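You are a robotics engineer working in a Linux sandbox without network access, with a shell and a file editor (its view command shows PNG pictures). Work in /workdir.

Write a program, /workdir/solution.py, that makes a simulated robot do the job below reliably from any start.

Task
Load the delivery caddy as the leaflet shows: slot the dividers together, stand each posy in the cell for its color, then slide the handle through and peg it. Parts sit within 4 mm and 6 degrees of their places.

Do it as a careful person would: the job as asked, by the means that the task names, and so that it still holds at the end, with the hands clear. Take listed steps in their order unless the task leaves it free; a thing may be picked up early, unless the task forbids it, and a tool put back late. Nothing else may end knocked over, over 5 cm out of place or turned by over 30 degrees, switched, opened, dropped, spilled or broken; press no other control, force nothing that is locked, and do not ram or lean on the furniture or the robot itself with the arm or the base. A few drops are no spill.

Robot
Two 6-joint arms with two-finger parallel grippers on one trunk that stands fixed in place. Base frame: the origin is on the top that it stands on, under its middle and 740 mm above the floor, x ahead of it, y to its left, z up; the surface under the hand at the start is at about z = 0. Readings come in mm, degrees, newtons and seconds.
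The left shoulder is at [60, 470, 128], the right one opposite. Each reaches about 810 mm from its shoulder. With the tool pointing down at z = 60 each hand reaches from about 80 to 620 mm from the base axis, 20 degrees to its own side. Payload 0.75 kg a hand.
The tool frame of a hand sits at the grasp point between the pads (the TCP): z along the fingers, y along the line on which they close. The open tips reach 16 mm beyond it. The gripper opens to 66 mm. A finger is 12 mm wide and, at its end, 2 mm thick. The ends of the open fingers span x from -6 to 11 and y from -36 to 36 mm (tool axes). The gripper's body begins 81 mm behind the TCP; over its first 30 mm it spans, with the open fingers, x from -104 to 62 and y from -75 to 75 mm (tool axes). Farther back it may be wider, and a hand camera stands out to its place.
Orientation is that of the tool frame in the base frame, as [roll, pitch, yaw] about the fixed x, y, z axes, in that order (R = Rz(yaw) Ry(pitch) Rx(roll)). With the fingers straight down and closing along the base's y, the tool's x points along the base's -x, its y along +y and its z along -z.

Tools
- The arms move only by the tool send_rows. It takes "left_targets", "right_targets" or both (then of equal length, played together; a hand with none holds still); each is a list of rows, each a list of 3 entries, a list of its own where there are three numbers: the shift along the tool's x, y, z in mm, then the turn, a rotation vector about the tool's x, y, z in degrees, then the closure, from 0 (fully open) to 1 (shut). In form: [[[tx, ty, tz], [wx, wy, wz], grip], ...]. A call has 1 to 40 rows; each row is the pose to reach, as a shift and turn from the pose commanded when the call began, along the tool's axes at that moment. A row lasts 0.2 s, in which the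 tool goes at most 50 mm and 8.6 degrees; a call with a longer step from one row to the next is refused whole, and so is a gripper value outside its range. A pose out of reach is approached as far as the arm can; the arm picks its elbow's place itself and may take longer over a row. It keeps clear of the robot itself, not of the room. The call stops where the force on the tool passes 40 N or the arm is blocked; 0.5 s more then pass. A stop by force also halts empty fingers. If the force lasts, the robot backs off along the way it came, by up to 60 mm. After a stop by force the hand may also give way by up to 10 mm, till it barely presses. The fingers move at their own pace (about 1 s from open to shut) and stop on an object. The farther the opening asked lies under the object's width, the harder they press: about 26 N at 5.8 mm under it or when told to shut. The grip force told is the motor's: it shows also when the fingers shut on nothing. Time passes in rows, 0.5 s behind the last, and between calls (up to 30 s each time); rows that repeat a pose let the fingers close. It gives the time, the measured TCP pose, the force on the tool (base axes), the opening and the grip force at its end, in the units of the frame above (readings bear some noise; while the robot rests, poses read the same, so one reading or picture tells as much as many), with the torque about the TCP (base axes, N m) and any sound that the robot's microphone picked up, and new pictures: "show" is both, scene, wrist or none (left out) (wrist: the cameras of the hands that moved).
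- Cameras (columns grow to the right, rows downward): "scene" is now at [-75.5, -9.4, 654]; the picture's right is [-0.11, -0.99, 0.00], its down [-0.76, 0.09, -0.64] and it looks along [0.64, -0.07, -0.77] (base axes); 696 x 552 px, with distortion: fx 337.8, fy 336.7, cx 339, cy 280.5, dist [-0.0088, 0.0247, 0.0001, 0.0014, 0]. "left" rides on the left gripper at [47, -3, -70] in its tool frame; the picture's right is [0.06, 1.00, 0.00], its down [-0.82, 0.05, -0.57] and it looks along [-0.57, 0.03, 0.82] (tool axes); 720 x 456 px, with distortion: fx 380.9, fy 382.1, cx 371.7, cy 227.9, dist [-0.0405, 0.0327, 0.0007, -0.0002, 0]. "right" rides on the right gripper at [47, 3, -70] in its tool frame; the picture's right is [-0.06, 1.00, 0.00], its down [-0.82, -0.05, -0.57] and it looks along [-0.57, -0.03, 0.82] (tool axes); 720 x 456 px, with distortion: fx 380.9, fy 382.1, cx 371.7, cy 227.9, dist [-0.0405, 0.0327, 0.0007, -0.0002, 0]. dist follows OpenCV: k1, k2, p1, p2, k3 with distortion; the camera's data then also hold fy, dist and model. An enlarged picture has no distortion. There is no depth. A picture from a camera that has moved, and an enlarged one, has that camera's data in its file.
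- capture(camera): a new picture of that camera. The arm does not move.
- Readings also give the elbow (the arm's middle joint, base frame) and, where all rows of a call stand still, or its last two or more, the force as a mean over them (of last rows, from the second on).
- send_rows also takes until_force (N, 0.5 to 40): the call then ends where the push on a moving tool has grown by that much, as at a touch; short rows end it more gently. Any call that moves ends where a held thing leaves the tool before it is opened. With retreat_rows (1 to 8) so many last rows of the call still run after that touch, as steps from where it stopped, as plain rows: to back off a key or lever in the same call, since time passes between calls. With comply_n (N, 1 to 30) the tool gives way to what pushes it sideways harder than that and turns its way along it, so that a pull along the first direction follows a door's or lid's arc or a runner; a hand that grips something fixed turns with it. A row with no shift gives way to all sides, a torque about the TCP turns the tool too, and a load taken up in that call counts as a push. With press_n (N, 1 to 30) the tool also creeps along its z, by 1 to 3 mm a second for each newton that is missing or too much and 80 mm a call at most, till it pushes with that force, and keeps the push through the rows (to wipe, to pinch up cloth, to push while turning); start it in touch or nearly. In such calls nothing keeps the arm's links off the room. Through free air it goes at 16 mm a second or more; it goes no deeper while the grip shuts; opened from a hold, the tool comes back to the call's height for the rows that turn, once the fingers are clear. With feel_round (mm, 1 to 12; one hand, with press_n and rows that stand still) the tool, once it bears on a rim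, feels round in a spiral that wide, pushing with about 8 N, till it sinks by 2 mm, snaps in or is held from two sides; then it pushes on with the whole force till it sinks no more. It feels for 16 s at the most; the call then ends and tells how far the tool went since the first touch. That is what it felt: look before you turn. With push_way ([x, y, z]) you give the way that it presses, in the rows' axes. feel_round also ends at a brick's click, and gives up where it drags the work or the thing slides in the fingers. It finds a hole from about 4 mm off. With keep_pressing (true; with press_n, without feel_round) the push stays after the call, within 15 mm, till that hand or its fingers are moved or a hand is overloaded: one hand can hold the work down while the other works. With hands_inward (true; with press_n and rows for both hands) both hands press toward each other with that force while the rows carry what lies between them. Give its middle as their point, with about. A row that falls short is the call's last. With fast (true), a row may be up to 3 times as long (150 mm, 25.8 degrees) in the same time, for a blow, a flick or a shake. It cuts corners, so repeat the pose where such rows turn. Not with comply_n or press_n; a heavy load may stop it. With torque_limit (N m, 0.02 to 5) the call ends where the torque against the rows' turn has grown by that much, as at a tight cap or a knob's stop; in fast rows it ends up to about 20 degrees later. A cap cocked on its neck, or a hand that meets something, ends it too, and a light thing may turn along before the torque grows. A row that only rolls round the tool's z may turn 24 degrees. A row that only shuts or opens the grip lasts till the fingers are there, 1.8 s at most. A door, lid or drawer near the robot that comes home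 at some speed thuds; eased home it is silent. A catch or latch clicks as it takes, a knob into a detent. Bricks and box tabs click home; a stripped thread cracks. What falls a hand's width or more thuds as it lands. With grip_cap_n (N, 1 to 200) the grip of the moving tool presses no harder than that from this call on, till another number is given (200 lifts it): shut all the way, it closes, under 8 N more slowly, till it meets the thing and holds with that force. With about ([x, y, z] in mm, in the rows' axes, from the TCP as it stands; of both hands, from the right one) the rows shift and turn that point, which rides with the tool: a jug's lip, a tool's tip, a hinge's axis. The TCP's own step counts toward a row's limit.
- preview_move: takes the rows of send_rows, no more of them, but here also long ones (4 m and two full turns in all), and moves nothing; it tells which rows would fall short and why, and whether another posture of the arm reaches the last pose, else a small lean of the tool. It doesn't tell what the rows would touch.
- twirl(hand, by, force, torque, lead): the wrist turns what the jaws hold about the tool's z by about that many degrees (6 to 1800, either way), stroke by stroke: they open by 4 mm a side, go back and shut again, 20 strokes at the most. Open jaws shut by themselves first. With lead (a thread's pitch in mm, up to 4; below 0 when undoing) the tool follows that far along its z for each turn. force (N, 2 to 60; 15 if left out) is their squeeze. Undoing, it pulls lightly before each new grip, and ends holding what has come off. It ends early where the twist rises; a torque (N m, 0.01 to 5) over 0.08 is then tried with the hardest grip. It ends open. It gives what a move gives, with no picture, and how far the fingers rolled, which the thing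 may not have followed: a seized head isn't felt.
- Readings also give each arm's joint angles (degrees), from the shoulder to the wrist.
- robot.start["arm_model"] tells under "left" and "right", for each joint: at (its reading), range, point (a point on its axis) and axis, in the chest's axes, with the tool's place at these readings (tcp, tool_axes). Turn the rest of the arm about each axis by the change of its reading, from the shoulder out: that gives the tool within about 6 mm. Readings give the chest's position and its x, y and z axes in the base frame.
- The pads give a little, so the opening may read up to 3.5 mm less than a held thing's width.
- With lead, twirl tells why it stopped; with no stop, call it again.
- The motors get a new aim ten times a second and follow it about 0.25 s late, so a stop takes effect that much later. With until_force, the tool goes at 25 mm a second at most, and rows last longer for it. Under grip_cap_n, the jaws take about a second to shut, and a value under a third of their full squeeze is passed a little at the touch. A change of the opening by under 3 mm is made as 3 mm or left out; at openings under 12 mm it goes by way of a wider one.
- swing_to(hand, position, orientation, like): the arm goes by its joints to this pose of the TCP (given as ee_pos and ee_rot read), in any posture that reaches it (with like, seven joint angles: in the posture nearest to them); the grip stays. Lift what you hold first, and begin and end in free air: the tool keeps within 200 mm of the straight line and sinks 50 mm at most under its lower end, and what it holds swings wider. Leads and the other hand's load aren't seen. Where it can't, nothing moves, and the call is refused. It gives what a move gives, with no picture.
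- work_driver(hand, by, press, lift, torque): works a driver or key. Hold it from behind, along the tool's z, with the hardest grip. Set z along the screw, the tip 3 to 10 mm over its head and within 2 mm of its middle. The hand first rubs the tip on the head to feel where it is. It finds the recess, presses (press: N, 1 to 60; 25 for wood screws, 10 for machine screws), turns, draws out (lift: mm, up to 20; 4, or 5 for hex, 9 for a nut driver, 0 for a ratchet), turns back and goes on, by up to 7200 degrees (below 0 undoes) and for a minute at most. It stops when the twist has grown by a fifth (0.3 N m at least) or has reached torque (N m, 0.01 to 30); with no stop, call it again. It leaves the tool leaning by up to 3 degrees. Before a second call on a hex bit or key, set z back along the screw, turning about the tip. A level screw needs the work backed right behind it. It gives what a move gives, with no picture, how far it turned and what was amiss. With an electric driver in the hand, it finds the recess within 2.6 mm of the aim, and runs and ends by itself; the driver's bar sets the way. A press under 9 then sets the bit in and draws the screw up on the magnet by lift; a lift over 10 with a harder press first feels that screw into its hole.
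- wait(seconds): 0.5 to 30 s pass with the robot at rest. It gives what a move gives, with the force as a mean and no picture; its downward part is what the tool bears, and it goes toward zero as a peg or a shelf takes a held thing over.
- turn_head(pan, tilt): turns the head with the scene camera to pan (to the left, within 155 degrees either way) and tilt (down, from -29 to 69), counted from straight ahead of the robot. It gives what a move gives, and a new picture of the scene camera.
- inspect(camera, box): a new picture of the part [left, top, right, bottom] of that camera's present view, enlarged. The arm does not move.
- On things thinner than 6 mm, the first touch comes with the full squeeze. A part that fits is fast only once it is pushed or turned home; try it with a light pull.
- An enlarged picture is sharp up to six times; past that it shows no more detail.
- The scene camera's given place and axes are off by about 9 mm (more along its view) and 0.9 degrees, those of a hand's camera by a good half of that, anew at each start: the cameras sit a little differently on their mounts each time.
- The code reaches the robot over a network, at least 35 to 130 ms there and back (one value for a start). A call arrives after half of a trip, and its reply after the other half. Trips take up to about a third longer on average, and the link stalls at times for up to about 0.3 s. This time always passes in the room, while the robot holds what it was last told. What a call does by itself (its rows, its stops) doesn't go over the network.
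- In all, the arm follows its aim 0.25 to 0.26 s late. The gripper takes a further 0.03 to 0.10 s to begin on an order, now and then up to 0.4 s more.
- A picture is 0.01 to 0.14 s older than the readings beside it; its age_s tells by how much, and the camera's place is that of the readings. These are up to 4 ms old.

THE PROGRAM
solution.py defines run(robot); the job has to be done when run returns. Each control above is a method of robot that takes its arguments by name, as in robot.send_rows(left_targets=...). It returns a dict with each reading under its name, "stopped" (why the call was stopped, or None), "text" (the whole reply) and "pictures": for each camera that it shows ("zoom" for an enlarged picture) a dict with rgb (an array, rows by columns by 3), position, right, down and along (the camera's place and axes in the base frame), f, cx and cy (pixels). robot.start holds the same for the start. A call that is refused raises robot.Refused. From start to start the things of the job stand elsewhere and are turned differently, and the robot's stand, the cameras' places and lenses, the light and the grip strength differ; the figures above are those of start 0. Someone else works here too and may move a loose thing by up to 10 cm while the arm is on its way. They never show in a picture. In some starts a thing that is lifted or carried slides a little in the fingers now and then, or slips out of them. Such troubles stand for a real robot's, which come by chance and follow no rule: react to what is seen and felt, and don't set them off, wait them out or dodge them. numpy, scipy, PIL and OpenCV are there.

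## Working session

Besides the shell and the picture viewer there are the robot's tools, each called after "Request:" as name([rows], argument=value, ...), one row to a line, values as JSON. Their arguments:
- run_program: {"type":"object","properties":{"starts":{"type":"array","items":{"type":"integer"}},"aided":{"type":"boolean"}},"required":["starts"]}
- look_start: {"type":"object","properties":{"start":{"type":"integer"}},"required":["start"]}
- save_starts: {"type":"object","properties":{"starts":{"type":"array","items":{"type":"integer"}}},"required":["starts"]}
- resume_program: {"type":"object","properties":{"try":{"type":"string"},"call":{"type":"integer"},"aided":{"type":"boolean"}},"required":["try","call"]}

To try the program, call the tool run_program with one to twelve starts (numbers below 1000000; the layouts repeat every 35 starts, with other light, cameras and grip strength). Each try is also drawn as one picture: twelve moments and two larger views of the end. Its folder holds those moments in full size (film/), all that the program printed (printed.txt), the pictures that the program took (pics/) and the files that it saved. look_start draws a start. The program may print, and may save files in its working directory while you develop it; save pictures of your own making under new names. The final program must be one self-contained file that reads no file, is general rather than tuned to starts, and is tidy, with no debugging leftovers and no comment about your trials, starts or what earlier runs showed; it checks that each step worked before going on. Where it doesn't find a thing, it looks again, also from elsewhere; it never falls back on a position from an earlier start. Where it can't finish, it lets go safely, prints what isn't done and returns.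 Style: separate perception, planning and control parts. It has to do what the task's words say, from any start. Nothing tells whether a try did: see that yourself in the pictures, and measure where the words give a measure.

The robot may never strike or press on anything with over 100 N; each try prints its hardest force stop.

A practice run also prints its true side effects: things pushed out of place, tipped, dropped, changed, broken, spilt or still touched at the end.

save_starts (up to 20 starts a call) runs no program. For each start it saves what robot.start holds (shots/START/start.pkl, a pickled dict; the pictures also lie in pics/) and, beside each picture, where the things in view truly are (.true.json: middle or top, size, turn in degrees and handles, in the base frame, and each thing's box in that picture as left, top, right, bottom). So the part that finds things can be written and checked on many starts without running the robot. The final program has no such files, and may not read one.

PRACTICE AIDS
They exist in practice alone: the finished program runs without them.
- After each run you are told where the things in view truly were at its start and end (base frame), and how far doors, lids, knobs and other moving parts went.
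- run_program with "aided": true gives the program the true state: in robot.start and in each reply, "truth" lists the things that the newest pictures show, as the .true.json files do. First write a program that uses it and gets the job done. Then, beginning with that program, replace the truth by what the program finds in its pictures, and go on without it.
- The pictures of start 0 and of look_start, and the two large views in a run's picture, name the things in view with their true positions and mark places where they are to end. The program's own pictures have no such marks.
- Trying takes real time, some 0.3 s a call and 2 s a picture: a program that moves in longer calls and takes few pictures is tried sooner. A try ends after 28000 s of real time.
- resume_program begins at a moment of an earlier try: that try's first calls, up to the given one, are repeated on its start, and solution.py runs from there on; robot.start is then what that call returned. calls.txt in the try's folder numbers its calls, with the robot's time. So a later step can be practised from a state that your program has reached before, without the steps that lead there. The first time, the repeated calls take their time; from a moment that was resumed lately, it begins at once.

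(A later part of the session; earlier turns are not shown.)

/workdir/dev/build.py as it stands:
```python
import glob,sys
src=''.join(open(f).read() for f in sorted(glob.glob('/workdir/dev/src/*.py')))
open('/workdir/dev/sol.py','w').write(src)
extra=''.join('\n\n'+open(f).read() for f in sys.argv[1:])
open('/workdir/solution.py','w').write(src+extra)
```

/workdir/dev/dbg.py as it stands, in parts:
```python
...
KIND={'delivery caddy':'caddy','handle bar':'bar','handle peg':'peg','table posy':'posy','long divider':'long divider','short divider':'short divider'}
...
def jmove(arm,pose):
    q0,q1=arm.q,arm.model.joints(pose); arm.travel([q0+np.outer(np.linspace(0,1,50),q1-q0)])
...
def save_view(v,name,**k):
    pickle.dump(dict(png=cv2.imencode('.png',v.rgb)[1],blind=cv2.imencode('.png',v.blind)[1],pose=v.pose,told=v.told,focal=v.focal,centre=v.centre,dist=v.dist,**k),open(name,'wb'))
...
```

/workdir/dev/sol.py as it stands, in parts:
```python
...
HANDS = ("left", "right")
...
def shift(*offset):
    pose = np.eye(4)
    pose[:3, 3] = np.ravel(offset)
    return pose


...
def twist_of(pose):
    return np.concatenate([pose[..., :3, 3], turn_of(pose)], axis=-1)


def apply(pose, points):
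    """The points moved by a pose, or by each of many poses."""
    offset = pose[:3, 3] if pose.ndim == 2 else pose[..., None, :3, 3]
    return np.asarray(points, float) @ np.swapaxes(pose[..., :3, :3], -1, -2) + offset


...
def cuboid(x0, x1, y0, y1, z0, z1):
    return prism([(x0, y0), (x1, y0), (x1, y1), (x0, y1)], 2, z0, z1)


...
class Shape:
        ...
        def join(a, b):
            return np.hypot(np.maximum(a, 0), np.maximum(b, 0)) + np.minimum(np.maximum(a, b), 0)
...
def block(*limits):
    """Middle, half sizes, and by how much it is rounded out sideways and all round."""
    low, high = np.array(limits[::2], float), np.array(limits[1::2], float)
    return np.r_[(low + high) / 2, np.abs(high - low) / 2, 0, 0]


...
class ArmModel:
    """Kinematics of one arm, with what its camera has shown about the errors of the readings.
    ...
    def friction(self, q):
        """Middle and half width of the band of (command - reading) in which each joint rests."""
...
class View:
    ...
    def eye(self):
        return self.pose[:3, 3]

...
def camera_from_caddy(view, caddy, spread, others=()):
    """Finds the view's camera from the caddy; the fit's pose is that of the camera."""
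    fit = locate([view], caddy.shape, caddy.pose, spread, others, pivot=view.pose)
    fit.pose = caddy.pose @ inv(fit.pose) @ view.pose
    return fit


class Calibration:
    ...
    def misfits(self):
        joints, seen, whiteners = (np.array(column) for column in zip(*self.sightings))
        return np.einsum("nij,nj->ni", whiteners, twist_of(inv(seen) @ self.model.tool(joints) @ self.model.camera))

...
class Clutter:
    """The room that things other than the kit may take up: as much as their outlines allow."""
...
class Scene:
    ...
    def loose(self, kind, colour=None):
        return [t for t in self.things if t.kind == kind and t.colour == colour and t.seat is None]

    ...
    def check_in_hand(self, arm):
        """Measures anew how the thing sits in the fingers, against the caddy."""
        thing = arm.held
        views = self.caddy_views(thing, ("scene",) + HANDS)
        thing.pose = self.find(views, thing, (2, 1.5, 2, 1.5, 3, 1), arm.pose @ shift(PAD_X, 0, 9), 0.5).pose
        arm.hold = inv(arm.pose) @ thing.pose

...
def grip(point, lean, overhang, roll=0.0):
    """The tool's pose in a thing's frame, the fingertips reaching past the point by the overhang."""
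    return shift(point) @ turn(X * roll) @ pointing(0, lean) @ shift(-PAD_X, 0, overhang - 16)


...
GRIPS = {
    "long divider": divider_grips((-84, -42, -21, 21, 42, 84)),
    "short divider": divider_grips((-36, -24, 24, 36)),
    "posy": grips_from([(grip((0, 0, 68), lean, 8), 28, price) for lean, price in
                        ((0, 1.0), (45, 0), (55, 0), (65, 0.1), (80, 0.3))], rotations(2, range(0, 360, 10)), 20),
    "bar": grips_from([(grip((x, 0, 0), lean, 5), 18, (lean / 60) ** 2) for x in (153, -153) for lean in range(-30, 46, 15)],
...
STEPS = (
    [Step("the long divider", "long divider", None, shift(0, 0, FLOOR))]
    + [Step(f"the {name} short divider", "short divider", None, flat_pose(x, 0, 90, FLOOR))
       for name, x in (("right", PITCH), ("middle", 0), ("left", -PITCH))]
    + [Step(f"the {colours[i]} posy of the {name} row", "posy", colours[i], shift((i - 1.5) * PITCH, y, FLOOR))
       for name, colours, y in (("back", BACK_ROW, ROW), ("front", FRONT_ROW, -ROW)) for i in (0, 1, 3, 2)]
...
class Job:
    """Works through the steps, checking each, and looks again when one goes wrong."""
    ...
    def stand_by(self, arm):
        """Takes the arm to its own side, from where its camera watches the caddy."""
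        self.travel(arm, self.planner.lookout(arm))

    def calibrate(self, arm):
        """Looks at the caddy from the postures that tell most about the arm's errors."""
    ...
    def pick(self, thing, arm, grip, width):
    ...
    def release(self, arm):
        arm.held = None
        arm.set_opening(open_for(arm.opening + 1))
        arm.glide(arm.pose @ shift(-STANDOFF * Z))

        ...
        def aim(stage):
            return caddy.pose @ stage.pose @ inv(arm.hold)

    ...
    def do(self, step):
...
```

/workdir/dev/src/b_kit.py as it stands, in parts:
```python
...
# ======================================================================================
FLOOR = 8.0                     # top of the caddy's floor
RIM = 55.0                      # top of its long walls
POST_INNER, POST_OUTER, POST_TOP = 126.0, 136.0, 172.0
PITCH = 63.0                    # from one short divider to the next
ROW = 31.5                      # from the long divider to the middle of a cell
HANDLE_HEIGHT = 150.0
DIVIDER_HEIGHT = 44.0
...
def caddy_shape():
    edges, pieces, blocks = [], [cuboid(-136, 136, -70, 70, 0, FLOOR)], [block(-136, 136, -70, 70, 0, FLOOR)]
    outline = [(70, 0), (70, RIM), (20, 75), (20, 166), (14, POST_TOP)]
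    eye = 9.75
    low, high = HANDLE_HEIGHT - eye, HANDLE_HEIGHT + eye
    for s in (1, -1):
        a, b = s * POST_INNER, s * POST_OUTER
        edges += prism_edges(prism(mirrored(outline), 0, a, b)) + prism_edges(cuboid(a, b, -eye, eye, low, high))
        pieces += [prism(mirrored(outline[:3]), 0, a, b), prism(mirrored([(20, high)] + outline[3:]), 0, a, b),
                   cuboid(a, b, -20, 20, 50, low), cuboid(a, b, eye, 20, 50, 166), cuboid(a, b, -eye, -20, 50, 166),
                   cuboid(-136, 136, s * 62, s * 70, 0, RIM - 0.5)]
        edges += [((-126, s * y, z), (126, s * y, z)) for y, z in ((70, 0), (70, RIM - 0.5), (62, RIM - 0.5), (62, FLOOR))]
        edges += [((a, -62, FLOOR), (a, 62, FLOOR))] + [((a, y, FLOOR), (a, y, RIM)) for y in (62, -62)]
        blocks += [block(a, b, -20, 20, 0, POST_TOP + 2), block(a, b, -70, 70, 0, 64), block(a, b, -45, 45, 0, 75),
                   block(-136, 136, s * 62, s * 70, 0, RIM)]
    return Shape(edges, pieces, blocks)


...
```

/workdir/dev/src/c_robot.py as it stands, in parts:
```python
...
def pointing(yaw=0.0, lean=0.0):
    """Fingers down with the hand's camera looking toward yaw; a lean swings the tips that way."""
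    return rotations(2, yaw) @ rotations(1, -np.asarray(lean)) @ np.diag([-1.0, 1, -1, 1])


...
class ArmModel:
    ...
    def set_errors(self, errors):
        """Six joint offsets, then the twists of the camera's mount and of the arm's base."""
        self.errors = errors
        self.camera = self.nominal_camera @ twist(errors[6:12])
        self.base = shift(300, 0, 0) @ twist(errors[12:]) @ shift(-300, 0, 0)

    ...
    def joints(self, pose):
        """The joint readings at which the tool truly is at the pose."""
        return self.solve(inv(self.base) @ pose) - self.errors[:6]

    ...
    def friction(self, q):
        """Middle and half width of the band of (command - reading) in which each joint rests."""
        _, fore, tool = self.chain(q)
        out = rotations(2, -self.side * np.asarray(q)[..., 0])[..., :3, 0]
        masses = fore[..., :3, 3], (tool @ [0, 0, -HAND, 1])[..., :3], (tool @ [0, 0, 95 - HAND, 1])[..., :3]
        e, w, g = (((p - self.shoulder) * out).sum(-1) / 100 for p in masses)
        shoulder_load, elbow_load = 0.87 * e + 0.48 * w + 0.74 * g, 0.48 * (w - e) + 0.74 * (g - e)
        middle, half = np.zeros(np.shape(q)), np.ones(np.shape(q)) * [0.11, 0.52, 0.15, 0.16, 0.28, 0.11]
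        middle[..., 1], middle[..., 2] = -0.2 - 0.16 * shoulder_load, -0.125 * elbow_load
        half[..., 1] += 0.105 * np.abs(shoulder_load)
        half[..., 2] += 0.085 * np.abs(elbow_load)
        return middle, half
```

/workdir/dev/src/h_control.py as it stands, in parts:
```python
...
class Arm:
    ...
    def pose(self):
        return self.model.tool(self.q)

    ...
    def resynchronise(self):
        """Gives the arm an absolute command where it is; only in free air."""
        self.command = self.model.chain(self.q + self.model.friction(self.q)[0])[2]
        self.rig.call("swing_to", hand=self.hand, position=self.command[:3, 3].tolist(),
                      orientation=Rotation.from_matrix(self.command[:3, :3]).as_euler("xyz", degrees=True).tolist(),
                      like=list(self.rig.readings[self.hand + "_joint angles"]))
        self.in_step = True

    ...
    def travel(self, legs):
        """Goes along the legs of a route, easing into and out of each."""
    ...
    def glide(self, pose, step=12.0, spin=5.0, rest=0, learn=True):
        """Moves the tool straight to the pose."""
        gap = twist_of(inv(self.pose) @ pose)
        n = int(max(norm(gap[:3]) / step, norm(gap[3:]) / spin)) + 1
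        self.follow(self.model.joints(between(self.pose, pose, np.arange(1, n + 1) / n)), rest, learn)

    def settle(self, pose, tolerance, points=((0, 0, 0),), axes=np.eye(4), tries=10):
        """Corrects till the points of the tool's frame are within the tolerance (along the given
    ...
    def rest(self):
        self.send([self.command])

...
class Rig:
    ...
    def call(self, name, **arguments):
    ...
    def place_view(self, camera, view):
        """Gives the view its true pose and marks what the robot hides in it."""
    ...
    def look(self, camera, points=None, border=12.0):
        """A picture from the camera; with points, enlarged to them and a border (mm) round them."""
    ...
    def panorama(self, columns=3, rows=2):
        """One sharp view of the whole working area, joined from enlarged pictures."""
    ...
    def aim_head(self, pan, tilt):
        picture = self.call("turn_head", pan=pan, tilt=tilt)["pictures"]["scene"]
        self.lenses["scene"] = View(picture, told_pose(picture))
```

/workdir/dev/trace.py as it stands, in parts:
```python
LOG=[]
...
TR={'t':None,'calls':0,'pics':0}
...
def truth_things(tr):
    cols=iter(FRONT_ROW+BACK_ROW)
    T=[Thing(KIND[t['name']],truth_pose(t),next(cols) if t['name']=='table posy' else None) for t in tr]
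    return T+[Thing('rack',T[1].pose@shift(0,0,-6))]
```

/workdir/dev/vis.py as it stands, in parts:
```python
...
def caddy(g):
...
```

```bash
cd /workdir; d=$(ls -d runs/*|tail -1); tail -n +121 $d/out.txt | awk '/the handle/{h=1} h||!/stage [0-3]/' | cut -c1-150 | sed 's/  */ /g'; ls -l --time-style=full-iso $d/pano.pkl $d/log.pkl $d/film.png $d/solution.py
```

```text
 plan white posy [ 240. -205. 44.] 4.4 Lay left (0.5s) call 293
 find white posy q0.75 n225 d [-0.3 -0.5 1.7 -0.2 0.5 0.1] err [ 0.1 -0.7 -1.5] tilt 1 o 30
 plan white posy [131. -0. -1.] 1.4 Pick left lean 0 at 2 (0.2s) call 301
 plan white posy [ 358. -179. 0.] 4.4 Pick right lean 45 at 2 (0.9s) call 301
 find white posy q0.89 n136 d [-0.4 -0.4 -0.1 0. -0. 0. ] err [ 0.2 -0.3 -0.8] tilt 0 o 31
 grip 420.9 left [129.9 -1.9 74.7] F [-0.4, 0.1, 5.8] o 29.3 17.5 
 plan white posy [130. -1. 44.] 0.4 Insert left (0.0s) call 308
 find white posy q0.77 n277 d [-1. 0.4 0.4 0.8 -0.2 -0. ] err [ 0.1 0. -1.3] tilt 0 o 32
 find white posy q0.82 n159 d [-0. 0.4 0.5 -0.5 0. -0. ] err [-0.4 1.1 -1.3] tilt 1 o 33
 stage end [-0.3 0.7 0.7 0.5 -0. 0.1] F [1.2, -2.2, 12.4] o 29.3
 find white posy q0.79 n251 d [ 0. -0.1 0.1 0.1 -0.4 0. ] err [ 0.2 0.8 -1.3] tilt 0 o 34
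== the pink posy of the front row t 449.7 real 442
 plan pink posy [ 411. -278. 0.] 0.4 Pick right lean 45 at -1 (0.1s) call 335
 find pink posy q0.71 n128 d [2. 0.7 0.5 0. 0. 0. ] err [2. 0.7 0.5] tilt 0 o 35
 grip 464.1 right [ 411.9 -276.5 75.6] F [-1.3, -0.8, -0.4] o 29.1 18.0 
 plan pink posy [ 411. -277. 44.] 0.6 Insert right (0.0s) call 343
 find pink posy q0.73 n141 d [-0. 0.5 1.9 0.6 0.8 -0.2] err [ 0.2 -0.2 -1.4] tilt 1 o 36
 find pink posy q0.86 n102 d [ 0.8 0.6 -0.7 0.3 -1.7 -0.1] err [-0.7 -0.8 -0.8] tilt 1 o 37
 stage end [ 1.8 0.9 1.2 1.6 -0.9 -0.3] F [1.2, 1.5, 3.9] o 29.1
 find pink posy q0.74 n195 d [-0.2 0.1 -0. -0. 0.7 0. ] err [-0.2 -0.6 -0.8] tilt 0 o 38
== the white posy of the front row t 487.2 real 481
 plan white posy [ 358. -179. 0.] 23.0 Pick right lean 45 at 2 (0.6s) call 365
 find white posy q0.73 n121 d [ 1.4 0.2 -1.7 0. -0. 0. ] err [ 1.4 0.2 -1.7] tilt 0 o 39
 grip 499.8 right [ 356.9 -179.3 74.5] F [-1.8, -4.5, -0.3] o 29.8 15.8 
 plan white posy [ 359. -179. 42.] 23.0 Lay right (0.2s) call 373
 find white posy q0.75 n258 d [-1.5 1. 0.4 0.5 0.7 -0.2] err [ 0.7 -0.7 -1.8] tilt 1 o 40
 plan white posy [131. 0. -1.] 23.0 Pick left lean 45 at 2 (1.1s) call 381
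 find white posy q0.77 n215 d [ 0.6 -0.1 -0.1 0. 0. 0. ] err [ 1. -0.1 -0.7] tilt 0 o 41
 grip 528.4 left [133.4 2. 74.8] F [-1.0, 3.8, 2.2] o 30.2 17.0 
 plan white posy [131. 1. 43.] 23.0 Lay left (0.3s) call 389
 find white posy q0.81 n229 d [ 7.4 -0.5 13.4 -1. 4. 0.4] err [-0.1 -0.5 -1.2] tilt 4 o 42
 plan white posy [130. 0. -1.] 23.0 Pick left lean 45 at 2 (1.0s) call 397
 find white posy q0.77 n212 d [ 0.2 0.3 -0.2 -0. -0. -0. ] err [ 0.5 -0.5 -0.8] tilt 0 o 43
 grip 545.1 left [132.7 2.1 75.2] F [-1.4, 3.5, 2.8] o 29.7 17.0 
 plan white posy [132. 0. 44.] 23.0 Lay left (0.3s) call 404
 find white posy q0.73 n220 d [-0.9 -0.7 0.7 -0.2 -0.2 0.1] err [-0. -0.1 -1.5] tilt 0 o 44
 plan white posy [130. -1. -0.] 23.0 Pick right lean 45 at 4 (1.0s) call 412
 find white posy q0.78 n182 d [ 0. 0.6 -0.7 -0. -0. -0. ] err [ 0.2 -0.8 -1. ] tilt 0 o 45
 grip 569.2 right [132.4 -2.3 74.8] F [2.3, 6.0, -0.4] o 30.1 17.5 
 plan white posy [132. -3. 44.] 23.0 Lay right (0.3s) call 421
 find white posy q0.75 n259 d [-0.5 0.2 0.3 0.8 0.5 -0.4] err [ 0.2 0.2 -1.2] tilt 1 o 46
 plan white posy [131. 1. -1.] 23.0 Pick right lean 45 at 4 (1.0s) call 429
 find white posy q0.82 n187 d [-0.1 -0.3 -0.5 0. -0. 0. ] err [ 0.5 -0.7 -1. ] tilt 0 o 47
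 grip 585.3 right [134.6 0.2 73.7] F [5.0, 3.2, 7.3] o 30.6 16.4 
 plan white posy [131. -0. 43.] 23.0 Lay right (0.3s) call 436
 find white posy q0.73 n252 d [ 0.8 0.7 0.5 0.3 0.3 -0.1] err [ 0.2 -0.3 -1.8] tilt 0 o 48
 plan white posy [131. 1. -1.] 23.0 Pick left lean 45 at 4 (1.1s) call 444
 find white posy q0.82 n183 d [-0.5 -0. 0.1 0. -0. 0. ] err [ 0.5 0.1 -1.2] tilt 0 o 49
 grip 609.6 left [133.9 1.1 73.5] F [4.5, -3.1, 3.5] o 31.4 16.5 
 plan white posy [131. 1. 44.] 23.0 Lay left (0.3s) call 452
 find white posy q0.81 n243 d [ 1. -0.2 1.6 0.4 0.2 -0.2] err [ 0.5 -1.3 -1.5] tilt 0 o 50
== the yellow posy of the front row t 619.2 real 615
 plan yellow posy [ 103. -316. 0.] 2.1 Pick right lean 45 at -0 (0.1s) call 460
 find yellow posy q0.67 n111 d [ 2.1 -0.7 -1.9 0. -0. 0. ] err [ 2.1 -0.7 -1.9] tilt 0 o 51
 grip 633.6 right [ 101.8 -314.9 73.7] F [-3.3, 1.5, 7.0] o 31.0 17.0 
 plan yellow posy [ 104. -318. 42.] 1.5 Insert right (0.0s) call 468
 find yellow posy q0.75 n171 d [ 1. -1.3 -0.9 0.2 -0.7 -0.1] err [ 0.1 -0.5 -1.4] tilt 1 o 52
 find yellow posy q0.82 n103 d [-0.1 0.4 -0.2 0.5 -0.3 -0.2] err [ 0.8 0.5 -1.7] tilt 1 o 53
 stage end [ 0.5 -1. 1.3 0.3 -0.6 -0.3] F [-1.3, 4.5, 8.8] o 30.2
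 find yellow posy q0.78 n154 d [-0.3 0.2 -0.5 -0.1 -0.4 0. ] err [ 1. -0.3 -1.2] tilt 0 o 54
== the purple posy of the front row t 653.0 real 648
 plan purple posy [ 223. -335. 0.] 23.1 Pick right lean 45 at 4 (0.7s) call 487
 find purple posy q0.65 n202 d [-0.1 1.2 0.4 0. -0. -0. ] err [-0.1 1.2 0.4] tilt 0 o 55
 grip 671.1 right [ 225.2 -335.6 73.8] F [1.8, -0.1, 3.1] o 30.1 17.2 
 plan purple posy [ 220. -334. 45.] 23.0 Lay right (0.3s) call 495
 find purple posy q0.73 n178 d [ 3. 0.9 -0.6 0.2 3. -0.1] err [ 1.3 -0.8 -1. ] tilt 3 o 56
 plan purple posy [101. -90. -1.] 23.0 Pick right lean 45 at 4 (1.1s) call 503
 find purple posy q0.76 n178 d [-0.1 -0.3 -0. -0. 0. -0. ] err [ 0.6 -0.5 -0.8] tilt 0 o 57
 grip 694.9 right [103.8 -93.4 73.9] F [0.6, -0.4, 3.1] o 30.4 16.7 
 plan purple posy [101. -92. 42.] 23.0 Lay right (0.3s) call 514
 find purple posy q0.70 n174 d [ 0.7 0.6 0.8 0.6 -0.1 -0.3] err [ 0.9 -0.7 -0.6] tilt 0 o 58
 plan purple posy [100. -90. -1.] 23.0 Pick right lean 45 at 2 (1.3s) call 522
 find purple posy q0.73 n187 d [-0.7 0.1 -0. 0. 0. 0. ] err [ 0.5 -0.6 -0.5] tilt 0 o 59
 grip 718.5 right [ 96.8 -91.9 77.9] F [0.3, 0.5, 0.0] o 29.1 16.8 
 plan purple posy [ 98. -91. 43.] 23.0 Lay right (0.4s) call 530
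 find purple posy q0.72 n187 d [-1.7 1. 1. 0.2 0.4 -0.1] err [ 1.3 -0.3 -0.7] tilt 0 o 60
 plan purple posy [100. -90. -1.] 23.0 Pick right lean 45 at 4 (1.2s) call 538
 find purple posy q0.86 n210 d [ 0.4 -0.1 -0.2 -0. -0. -0. ] err [ 1.1 -0.3 -1.3] tilt 0 o 61
 grip 741.2 right [102.6 -91.2 72.8] F [1.5, 0.9, 6.5] o 31.5 17.5 
 plan purple posy [101. -93. 44.] 23.0 Lay right (0.4s) call 545
 find purple posy q0.75 n188 d [-0.3 1.2 -0.7 0.8 0.3 -0.3] err [-0. -0.1 0.5] tilt 1 o 62
 plan purple posy [100. -89. 1.] 23.0 Pick right lean 45 at 4 (1.3s) call 553
 find purple posy q0.73 n162 d [ 0. 0. -2.2 0. 0. -0. ] err [ 0.5 -0.5 -1.3] tilt 0 o 63
 grip 762.3 right [104. -92.2 73.1] F [1.6, 0.2, 5.3] o 31.4 16.9 
 plan purple posy [ 99. -91. 41.] 23.0 Lay right (0.3s) call 560
 find purple posy q0.72 n186 d [ 0.2 1.1 0.4 0.3 0.4 -0.1] err [ 0.8 -0.4 0.6] tilt 0 o 64
 plan purple posy [100. -89. 1.] 23.0 Pick right lean 45 at 4 (1.4s) call 568
 find purple posy q0.70 n171 d [-0.4 0.3 0.1 -0. 0. 0. ] err [ 0.1 -0.7 0.8] tilt 0 o 65
 grip 778.3 right [101.3 -90.2 75.1] F [-0.9, -3.4, -1.2] o 29.1 17.9 
 plan purple posy [ 99. -90. 45.] 23.0 Lay right (0.4s) call 574
 find purple posy q0.73 n183 d [ 0.5 0.9 0.9 0.5 0.3 -0.2] err [ 1.3 -0.6 -0.6] tilt 1 o 66
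== the handle t 788.0 real 772
 plan bar [200. 26. 9.] 0.3 Pick right lean 15 at 153 (0.0s) call 582
 find bar q0.95 n452 d [ 0.6 -0.3 -1.4 0. 0. 0.5] err [ 0.6 -0.3 -1.4] tilt 0 o 67
 grip 795.7 right [ 206.9 -128.3 17.5] F [0.0, -1.3, 5.3] o 17.4 26.8 
 plan bar [198. 25. 50.] 0.2 Insert right (0.0s) call 589
 find bar q0.97 n612 d [-0.6 1. 1.1 0.4 11.3 -0.7] err [ 0.5 -0.1 -0.8] tilt 12 o 68
 stage 0 [-0.3 -1.4 -0.8 -0.2 -0.1 0.4] F [0.9, 0.4, 0.9] o 17.4
 stage 1 [-0.7 -0.5 0.9 -0.2 0.2 -0. ] F [4.3, 0.8, 0.2] o 17.4
 stage 2 [ 0.7 0.1 0.6 0.3 -0.1 0.1] F [4.8, -1.1, 1.1] o 17.4
 stage 3 [ 0.6 0.2 -2.4 -0. -0.1 -0.2] F [2.4, -1.2, 1.6] o 17.4
 stage 4 [ 2. -0.5 -1.7 0.1 -0.4 -0.2] F [-4.1, -1.7, -1.5] o 17.4
 stage 5 [ 1.9 -0.3 -2.2 -0. -0.3 -0.1] F [-3.5, -2.8, -1.4] o 17.4
 find bar q0.93 n583 d [-0.7 0.4 -0.3 -0.2 -0.3 0.2] err [ 1.4 0.6 -3.2] tilt 1 o 69
 stage 6 [ 0.6 0.7 -0.4 -0.1 0.1 -0.1] F [-3.7, -3.8, -2.8] o 17.4
 stage 7 [ 1.1 0.5 -0.9 0.1 -0.1 -0.1] F [-2.7, -4.4, -1.0] o 17.4
 stage 8 [-0.3 0.8 -1. 0.1 -0.2 -0.2] F [-3.2, -5.9, -1.2] o 17.4
 find bar q0.96 n572 d [ 0.4 -0.3 -0. -0.2 -0.3 -0.2] err [ 0.5 0.3 -1.4] tilt 0 o 70
 stage 9 [-1.3 -0. 0.3 -0.1 0.1 0. ] F [0.3, 0.2, -1.6] o 17.4
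 stage 10 [ 0.6 -0.7 -1. 0.1 -0.3 0. ] F [-3.8, -3.4, -1.2] o 17.4
 find bar q0.95 n600 d [ 0.3 0. -0.3 0. -0.2 0.1] err [ 0.8 -0.2 -2.4] tilt 0 o 71
 stage end [ 1.1 -0.4 -0.4 0.1 -0.1 -0.1] F [-3.8, -3.4, -1.2] o 17.4
 find bar q0.92 n681 d [ 0.2 0.5 -0.3 0.1 -0.1 0. ] err [-0. 0.3 -1.7] tilt 0 o 72
== the left peg t 829.3 real 829
 plan peg [263. 385. 8.] 2.4 Pick left lean 90 at 12 (0.1s) call 621
 plan peg [458. 156. 8.] 6.6 Pick left lean 90 at 12 (0.1s) call 621
 find peg q0.78 n270 d [-0.6 -0.1 -1.8 0. -0. 0.2] err [-0.6 -0.1 -1.8] tilt 90 o 73
 grip 841.1 left [263.8 393. 18.1] F [0.9, -0.6, 5.1] o 14.8 17.9 
 plan peg [264. 384. 51.] 0.7 Insert left (0.0s) call 629
 find peg q0.77 n124 d [-1.4 -0.1 -1. 0. 0.8 0.3] err [ 0.4 0. -2.7] tilt 0 o 74
 stage 0 [ 0.6 0.8 0.2 -0.3 -0.1 -0.1] F [-0.5, 0.5, -3.7] o 14.8
 stage 1 [-0.5 0.4 1. 0.2 0.3 -0.2] F [3.5, -1.7, -2.7] o 14.8
 stage 2 [-0.5 -1.2 0.3 -0.1 -0. 0.1] F [-0.1, -0.3, 2.1] o 14.8
 stage 3 [-0.5 -0.7 -0.3 0. 0.1 0. ] F [1.2, -0.9, 2.2] o 14.8
 NOT FOUND peg o 75 err [-0. 0.4 -2. ] tilt 1
SETBACK the peg is not where it was expected
== the right peg t 868.2 real 866
 plan peg [318. 190. 158.] 4.9 Pick left lean 90 at 12 (3.2s) call 649
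 plan peg [458. 156. 8.] 9.7 Pick left lean 90 at 12 (3.0s) call 649
 find peg q0.72 n119 d [-0.7 -0.7 -0.2 -0. 0. -0. ] err [-0.7 -0.3 -2.2] tilt 0 o 76
 grip 882.7 left [317.6 200.8 165.4] F [-2.7, 0.8, 1.4] o 14.8 17.7 
 plan peg [319. 189. 204.] 4.0 Lay left (1.7s) call 657
 find peg q0.80 n107 d [-0.2 0.9 -0.1 -0. 2. -0.6] err [ 0.8 0.9 -1.5] tilt 90 o 77
 plan peg [175. 120. 8.] 1.0 Pick right lean 75 at 11 (0.2s) call 665
 plan peg [458. 156. 8.] 9.8 Pick left lean 90 at 12 (2.9s) call 665
 find peg q0.78 n139 d [ 2.7 -3.7 -0.2 0. -0. -0.2] err [ 0.5 -0.6 -0.3] tilt 90 o 78
 grip 917.2 right [166.8 105.2 18.2] F [-1.7, -4.5, 4.2] o 14.8 17.3 
 plan peg [177. 116. 55.] 1.0 Insert right (0.0s) call 673
 find peg q0.92 n220 d [ 0.4 0.5 0.4 0.2 -0.2 -0.4] err [ 1.1 0.3 -1.3] tilt 2 o 79
 stage 0 [ 0.3 -0.3 -1.2 0.1 -0.2 -0.1] F [-5.3, -1.7, -0.6] o 14.8
 stage 1 [ 0.7 -0.8 0.7 0. -0.2 0.1] F [3.7, 3.5, -1.6] o 14.8
 stage 2 [-0.2 -0.2 -0.5 -0.2 0.2 -0.2] F [0.2, 0.4, 2.3] o 14.8
 stage 3 [-0.6 0.6 0.5 -0. 0.5 -0.3] F [0.7, 0.1, 2.9] o 14.8
 find peg q0.88 n30 d [ 0.1 0.2 -4.1 -0. 5.9 0. ] err [ 1.5 -4.9 -0.5] tilt 1 o 80
 stage end [ 4.5 0.3 1.2 -0.1 -5.5 -0.3] F [0.7, 0.1, 2.9] o 14.8
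 find peg q0.70 n173 d [-1. 3.2 -1.5 -0.7 0.5 -0. ] err [ 0.5 -1.8 -1.9] tilt 0 o 81
done 691 240 939.3427929878235
-rw-r--r-- 1 agent agent 1240830 1970-01-01 00:00:00.000000000 +0000 runs/009_start0/film.png
-rw-r--r-- 1 agent agent  250340 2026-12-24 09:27:25.510679660 +0000 runs/009_start0/log.pkl
-rw-r--r-- 1 agent agent 2107013 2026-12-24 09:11:58.897023689 +0000 runs/009_start0/pano.pkl
-rw-r--r-- 1 agent agent   81811 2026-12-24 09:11:45.383364593 +0000 runs/009_start0/solution.py
```

View /workdir/runs/009_start0/film.png

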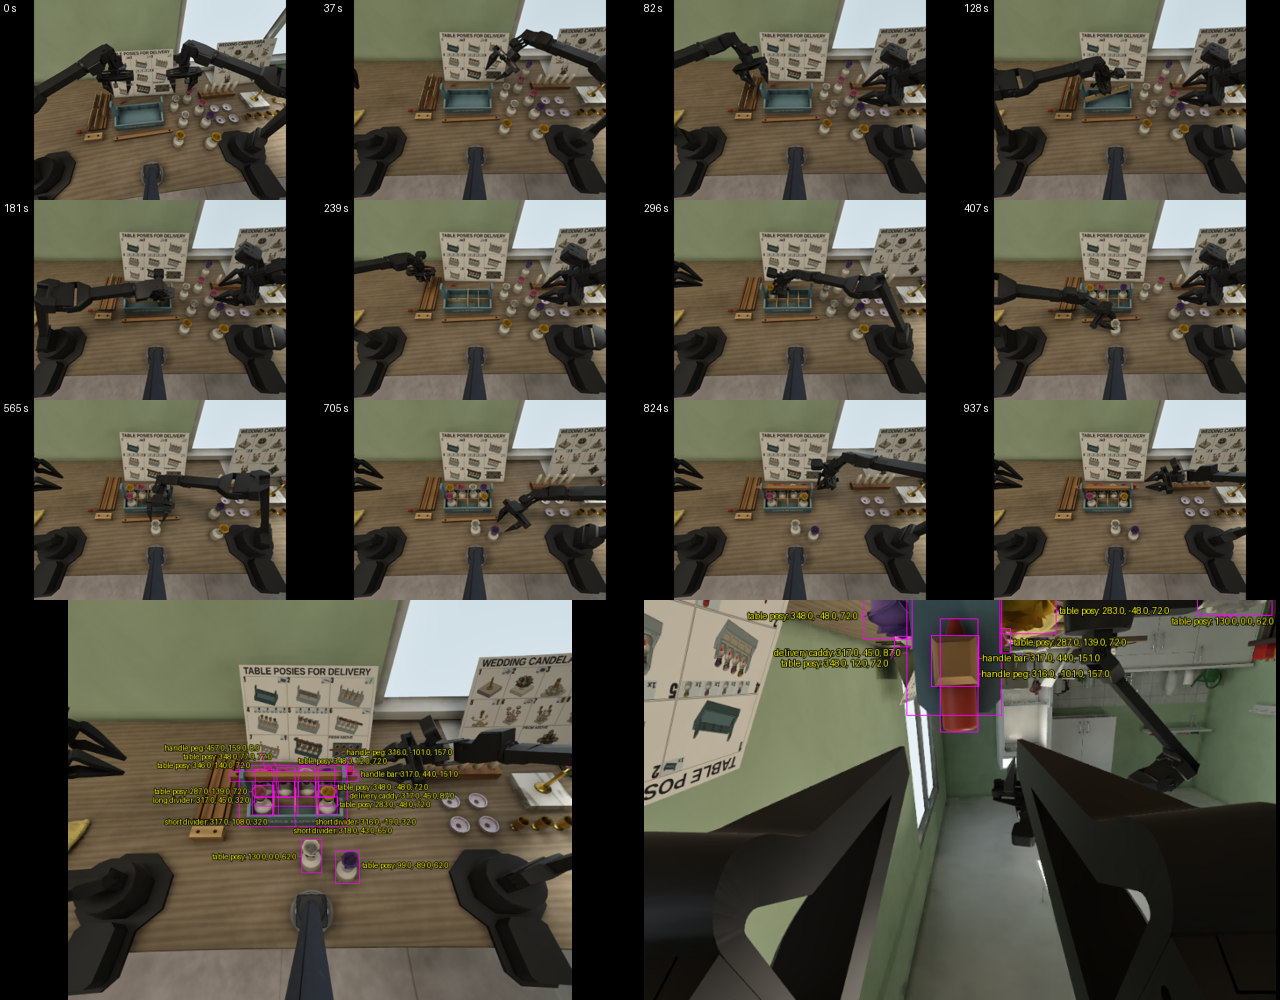

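```bash
cd /workdir; d=runs/009_start0; python3 - <<'E'
import cv2,numpy as np,glob
d='/workdir/runs/009_start0/'
a=cv2.imread(glob.glob(d+'o011*')[0]); b=cv2.imread(glob.glob(d+'o012*')[0])
im=np.vstack([a[:500],b[:500]]); cv2.imwrite('/workdir/dev/m.png',cv2.resize(im,None,fx=.92,fy=.92,interpolation=cv2.INTER_AREA))
E
```

```text
(no output)
```

View /workdir/dev/m.png

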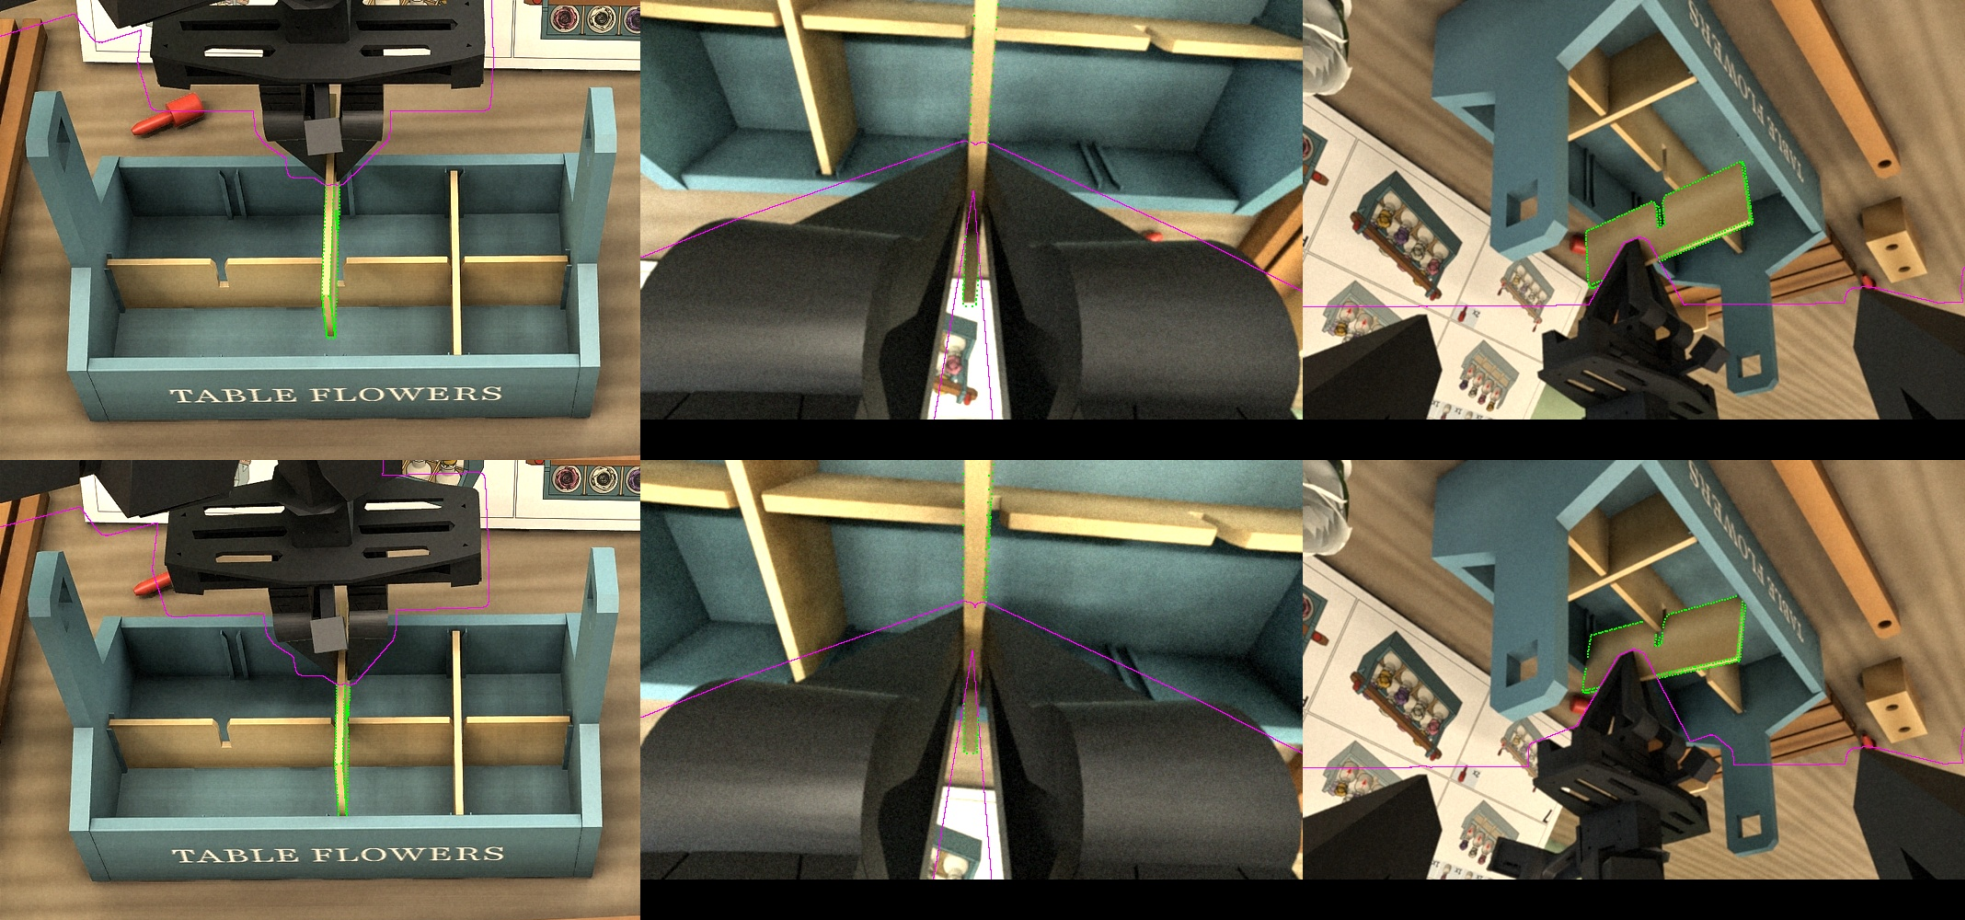

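```bash
cd /workdir/dev; cat > c1.py <<'E'
from sol import *
import pickle,sys
np.set_printoptions(precision=2,suppress=True,linewidth=200)
L=pickle.load(open(sys.argv[1],'rb'))
m={h:ArmModel(h,np.eye(4)) for h in HANDS}
R=[]
for h,q0,load,wan,path,q1,learn,held in L:
    path=np.atleast_2d(path); d=np.diff(np.vstack([q0,path]),axis=0); mid,half=m[h].friction(path[-1]); way=np.clip(d[-1]/.04,-1,1)
    cmd=path[-1]+mid+way*half+load+wan*.88**len(path)
    R.append(dict(n=len(path),last=d[-1],tot=path[-1]-q0,moved=q1-q0,off=cmd-q1-mid,half=half,err=q1-path[-1],learn=learn,held=held,q=q1,h=h,mid=mid))
A={k:np.array([r[k] for r in R]) for k in R[0]}
for j in range(6):
  print('joint',j,'half',A['half'][:,j].mean().round(2))
  for name,sel in (('1row small',(A['n']==1)&(abs(A['last'][:,j])<.25)),('1row big',(A['n']==1)&(abs(A['last'][:,j])>.25)),('2-6 rows',(A['n']>1)&(A['n']<7)&(abs(A['last'][:,j])>.25)),('travel',A['n']>7)):
    sel=sel&(abs(A['last'][:,j])>.04); s=np.sign(A['last'][sel,j]); o=A['off'][sel,j]; e=A['err'][sel,j]
    if min((s>0).sum(),(s<0).sum())<3: continue
    p,n=np.median(o[s>0]),np.median(o[s<0])
    print(f'   {name:11s} n{sel.sum():4d} mid {(p+n)/2:.2f} half {(p-n)/2:.2f} (model {A["half"][sel,j].mean():.2f}) overshoot {np.median(e*s):.2f} sd {1.48*np.median(abs(e*s-np.median(e*s))):.2f}')
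for held in ('None','posy','bar'):
    sel=np.array([held in x for x in A['held']]); print(held,np.median((A['off']-np.clip(A['last']/.04,-1,1)*A['half'])[sel],0))
E
python3 c1.py ../runs/009_start0/log.pkl
```

```text
joint 0 half 0.11
   1row small  n  45 mid -0.03 half 0.18 (model 0.11) overshoot -0.01 sd 0.09
   1row big    n  15 mid 0.05 half 0.21 (model 0.11) overshoot -0.05 sd 0.11
   2-6 rows    n  81 mid -0.01 half 0.22 (model 0.11) overshoot -0.07 sd 0.12
   travel      n  33 mid 0.02 half 0.16 (model 0.11) overshoot -0.05 sd 0.14
joint 1 half 1.15
   1row small  n  41 mid -0.01 half 1.15 (model 1.29) overshoot 0.11 sd 0.20
   1row big    n  46 mid -0.01 half 1.33 (model 1.33) overshoot 0.12 sd 0.23
   2-6 rows    n 168 mid 0.03 half 1.01 (model 1.12) overshoot 0.04 sd 0.14
   travel      n  46 mid 0.25 half 0.74 (model 0.98) overshoot 0.10 sd 0.19
joint 2 half 0.44
   1row small  n  48 mid 0.08 half 0.50 (model 0.45) overshoot -0.02 sd 0.19
   1row big    n  43 mid 0.05 half 0.54 (model 0.46) overshoot 0.02 sd 0.32
   2-6 rows    n 155 mid 0.03 half 0.54 (model 0.43) overshoot -0.09 sd 0.23
   travel      n  39 mid -0.04 half 0.53 (model 0.45) overshoot -0.10 sd 0.12
joint 3 half 0.16
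   1row small  n  60 mid -0.03 half 0.17 (model 0.16) overshoot 0.06 sd 0.17
   1row big    n  24 mid 0.15 half 0.04 (model 0.16) overshoot 0.04 sd 0.23
   2-6 rows    n 115 mid 0.23 half 0.17 (model 0.16) overshoot 0.07 sd 0.29
   travel      n  35 mid 0.11 half 0.31 (model 0.16) overshoot -0.19 sd 0.19
joint 4 half 0.28
   1row small  n  46 mid 0.06 half 0.13 (model 0.28) overshoot 0.18 sd 0.18
   1row big    n  44 mid -0.02 half 0.28 (model 0.28) overshoot 0.10 sd 0.28
   2-6 rows    n 164 mid 0.06 half 0.24 (model 0.28) overshoot 0.02 sd 0.22
   travel      n  34 mid -0.00 half 0.22 (model 0.28) overshoot 0.06 sd 0.23
joint 5 half 0.11
   1row small  n  56 mid 0.01 half 0.13 (model 0.11) overshoot 0.02 sd 0.17
   1row big    n  30 mid 0.11 half 0.18 (model 0.11) overshoot 0.01 sd 0.28
   2-6 rows    n 146 mid 0.02 half 0.13 (model 0.11) overshoot 0.00 sd 0.32
   travel      n  58 mid 0.02 half 0.13 (model 0.11) overshoot -0.03 sd 0.20
None [-0.   -0.    0.05  0.11  0.04  0.03]
posy [-0.01 -0.14  0.03  0.18  0.14 -0.01]
bar [-0.01 -0.09  0.02  0.34  0.1  -0.03]
```

```bash
cd /workdir/dev; python3 - <<'E'
s=open('src/b_kit.py').read()
s=s.replace("FLOOR = 8.0 ","FLOOR = 10.0").replace("RIM = 55.0","RIM = 57.0").replace("136.0, 172.0","136.0, 174.0").replace("HANDLE_HEIGHT = 150.0","HANDLE_HEIGHT = 152.0")
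s=s.replace("outline = [(70, 0), (70, RIM), (20, 75), (20, 166), (14, POST_TOP)]","outline = [(70, 2), (70, RIM), (20, 77), (20, 168), (14, POST_TOP)]")
s=s.replace("cuboid(a, b, eye, 20, 50, 166), cuboid(a, b, -eye, -20, 50, 166)","cuboid(a, b, eye, 20, 50, 168), cuboid(a, b, -eye, -20, 50, 168)")
s=s.replace("((70, 0), (70, RIM - 0.5)","((70, 2), (70, RIM - 0.5)").replace("POST_TOP + 2), block(a, b, -70, 70, 0, 64), block(a, b, -45, 45, 0, 75)","POST_TOP), block(a, b, -70, 70, 0, 66), block(a, b, -45, 45, 0, 77)")
open('src/b_kit.py','w').write(s)
s=open('src/c_robot.py').read()
s=s.replace("[0.11, 0.52, 0.15, 0.16, 0.28, 0.11]","[0.17, 0.48, 0.17, 0.16, 0.21, 0.12]").replace("0.105 * np.abs(shoulder","0.097 * np.abs(shoulder").replace("0.085 * np.abs(elbow","0.092 * np.abs(elbow")
open('src/c_robot.py','w').write(s)
E
cat >> trace.py <<'E'
import os
def aided_setup(job,robot,use_cache=True):
    rig=job.rig; sc=job.scene; tr=robot.start['truth']; key='/workdir/dev/cache/%s.pkl'%('_'.join(map(str,robot.start['left_ee_pos']))+str(robot.start['pictures']['scene']['f']))
    for a in job.arms: a.resynchronise(); jmove(a,a.model.parked)
    rig.aim_head(0,56); v=rig.panorama(); save_view(v,'pano.pkl',truth=tr)
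    sc.things=truth_things(tr); sc.caddy=sc.things[0]
    f=camera_from_caddy(v,sc.caddy,[6,6,12,1,1,1]); rig.scene_mount=inv(v.told)@f.pose
    z=rig.look('scene',apply(sc.caddy.pose,sc.caddy.shape.corners)); f=camera_from_caddy(z,sc.caddy,[3,3,3,.3,.3,.3]); rig.scene_mount=inv(z.told)@f.pose; save_view(rig.place_view('scene',z),'caddy.pkl')
    rig.place_view('scene',v); sc.clutter=Clutter(v,sc.things); cv2.imwrite('heights.png',cv2.resize(sc.clutter.heights[::-1,::-1]*8,None,fx=4,fy=4,interpolation=0))
    E=pickle.load(open(key,'rb')) if use_cache and os.path.exists(key) else None
    for a in job.arms[::-1]:
        if E: a.model.set_errors(E[a.hand])
        else: job.calibrate(a); print(a.model.errors.round(1),norm(a.calibration.misfits(),axis=1).round(1))
        job.stand_by(a)
    pickle.dump({a.hand:a.model.errors for a in job.arms},open(key,'wb'))
def tru(name,near=None):
    ts=[t for t in TR['t'] if KIND.get(t['name'])==name]
    if near is not None: ts=[min(ts,key=lambda t:norm(near-t['centre']))]
    return [(t['centre'],t['tilt']) for t in ts]
E
mkdir -p cache; cat > e3.py <<'E'
def run(robot):
    sys.stdout=open('out.txt','w',buffering=1); T0=time.time()
    job=Job(robot); rig=job.rig; sc=job.scene
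    try:
        aided_setup(job,robot); C=sc.caddy
        a=rig.arms['left']
        P=C.pose@shift(-63,-5,95)@pointing(90,45); job.travel(a,a.model.joints(P)); a.rest()
        v=rig.look('left'); f=camera_from_caddy(v,C,[1,1,1,.3,.3,.3]); v=rig.look('left',apply(C.pose,cuboid(-70,-56,58,62,10,57)),4); v.pose=f.pose; save_view(v,'rib1.pkl',caddy=C.pose)
        P=C.pose@shift(-60,50,90)@pointing(0,20); job.travel(a,a.model.joints(P)); a.rest()
        v=rig.look('left'); f=camera_from_caddy(v,C,[1,1,1,.3,.3,.3]); v=rig.look('left',apply(C.pose,cuboid(-7,7,58,62,10,57)),4); v.pose=f.pose; save_view(v,'rib2.pkl',caddy=C.pose)
        bar=sc.loose('bar')[0]
        for x,lean,over,force in ((-153,0,5,200),(-153,0,8,200),(-153,15,5,200),(-150,30,6,200),(-150,45,7,200),(-148,65,8,200),(-150,30,6,16),(-110,0,6,200),(-60,0,6,200)):
            g=grip((x,0,0),lean,over); GRIPS['bar']=GRIPS['bar']._replace(force=force)
            job.pick(bar,a,g,18); P=a.pose; B=bar.pose; print('bar',x,lean,over,force,end=' ')
            for z in (20,50,80):
                a.glide(shift(z*Z)@P); print(tru('bar'),end=' ')
            rig.call('wait',seconds=3); rig.look('scene',apply(bar.pose,bar.shape.corners),40); print(tru('bar'))
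            a.glide(P); job.release(a); bar.pose=B
        job.do(STEPS[0])
        d=sc.loose('short divider')[0]; job.pick(d,a,grip((-24,0,34),15,8),4); a.glide(shift(45*Z)@a.pose)
        seat=STEPS[3].seat; aim=lambda *o:C.pose@seat@shift(o)@inv(a.hold)
        job.travel(a,a.model.joints(aim(0,0,62)))
        for dx,dy in ((0,0),(0,1),(0,-2),(0,2),(0,3),(0,-3),(1,0),(-2,0)):
            sc.check_in_hand(a); a.settle(aim(dx,dy,49),.5,apply(a.hold,d.shape.corners),tries=8); print('try',dx,dy,end=' ')
            for z in (49,43,38,33):
                if z<49: a.glide(aim(dx,dy,z),learn=False)
                print(twist_of(inv(C.pose@seat)@d.pose)[[0,1,2,5]].round(1),tru('short divider',d.position)[0][1],end='; ')
            print(tru('short divider',d.position)); a.glide(aim(0,0,62),learn=False)
    except Exception: traceback.print_exc(file=sys.stdout)
    pickle.dump(LOG,open('log.pkl','wb')); print('done',TR['calls'],TR['pics'],time.time()-T0)
E
python3 build.py dbg.py trace.py e3.py
```

```text
(no output)
```

Request:
run_program(starts=[0], aided=true)

```text
start 0: the program ran to its end; ended at 231 s after 140 calls; force stops 1, the hardest at 41 N; side effects: cd block is still touched; picture: runs/010_start0/film.png
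truly, at the start (base frame, mm): delivery caddy middle [317.0, 45.0, 87.0], turned -90.0 degrees; long divider middle [400.0, 331.0, 28.0], turned 0.0 degrees; short divider middle [325.0, 295.0, 28.0], turned 0.0 degrees; short divider middle [475.0, 295.0, 28.0], turned 0.0 degrees; short divider middle [400.0, 259.0, 28.0], turned 0.0 degrees; table posy middle [411.0, -278.0, 62.0], turned -80.0 degrees; table posy middle [241.0, -205.0, 62.0], turned 4.0 degrees; table posy middle [553.0, -358.0, 62.0], turned -85.0 degrees; table posy middle [103.0, -316.0, 62.0], turned -115.0 degrees; table posy middle [132.0, -151.0, 62.0], turned 69.0 degrees; table posy middle [310.0, -325.0, 62.0], turned 14.0 degrees; table posy middle [358.0, -179.0, 62.0], turned -118.0 degrees; table posy middle [223.0, -335.0, 62.0], turned -60.0 degrees; handle bar middle [200.0, 26.0, 9.0], turned -88.0 degrees; handle peg middle [263.0, 382.0, 8.0], turned 175.0 degrees; handle peg middle [457.0, 159.0, 8.0], turned 30.0 degrees
truly, at the end (base frame, mm): delivery caddy middle [317.0, 45.0, 87.0], turned -90.0 degrees; long divider middle [400.0, 331.0, 28.0], turned 0.0 degrees; short divider middle [325.0, 295.0, 28.0], turned 0.0 degrees; short divider middle [475.0, 295.0, 28.0], turned 0.0 degrees; short divider middle [400.0, 259.0, 28.0], turned 0.0 degrees; table posy middle [411.0, -278.0, 62.0], turned -80.0 degrees; table posy middle [241.0, -205.0, 62.0], turned 4.0 degrees; table posy middle [553.0, -358.0, 62.0], turned -85.0 degrees; table posy middle [103.0, -316.0, 62.0], turned -115.0 degrees; table posy middle [132.0, -151.0, 62.0], turned 69.0 degrees; table posy middle [310.0, -325.0, 62.0], turned 14.0 degrees; table posy middle [358.0, -179.0, 62.0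], turned -118.0 degrees; table posy middle [223.0, -335.0, 62.0], turned -60.0 degrees; handle bar middle [202.0, 26.0, 9.0], turned -88.0 degrees; handle peg middle [457.0, 159.0, 8.0], turned 30.0 degrees; peg block middle [226.0, 257.0, 17.0], turned -89.0 degrees
```

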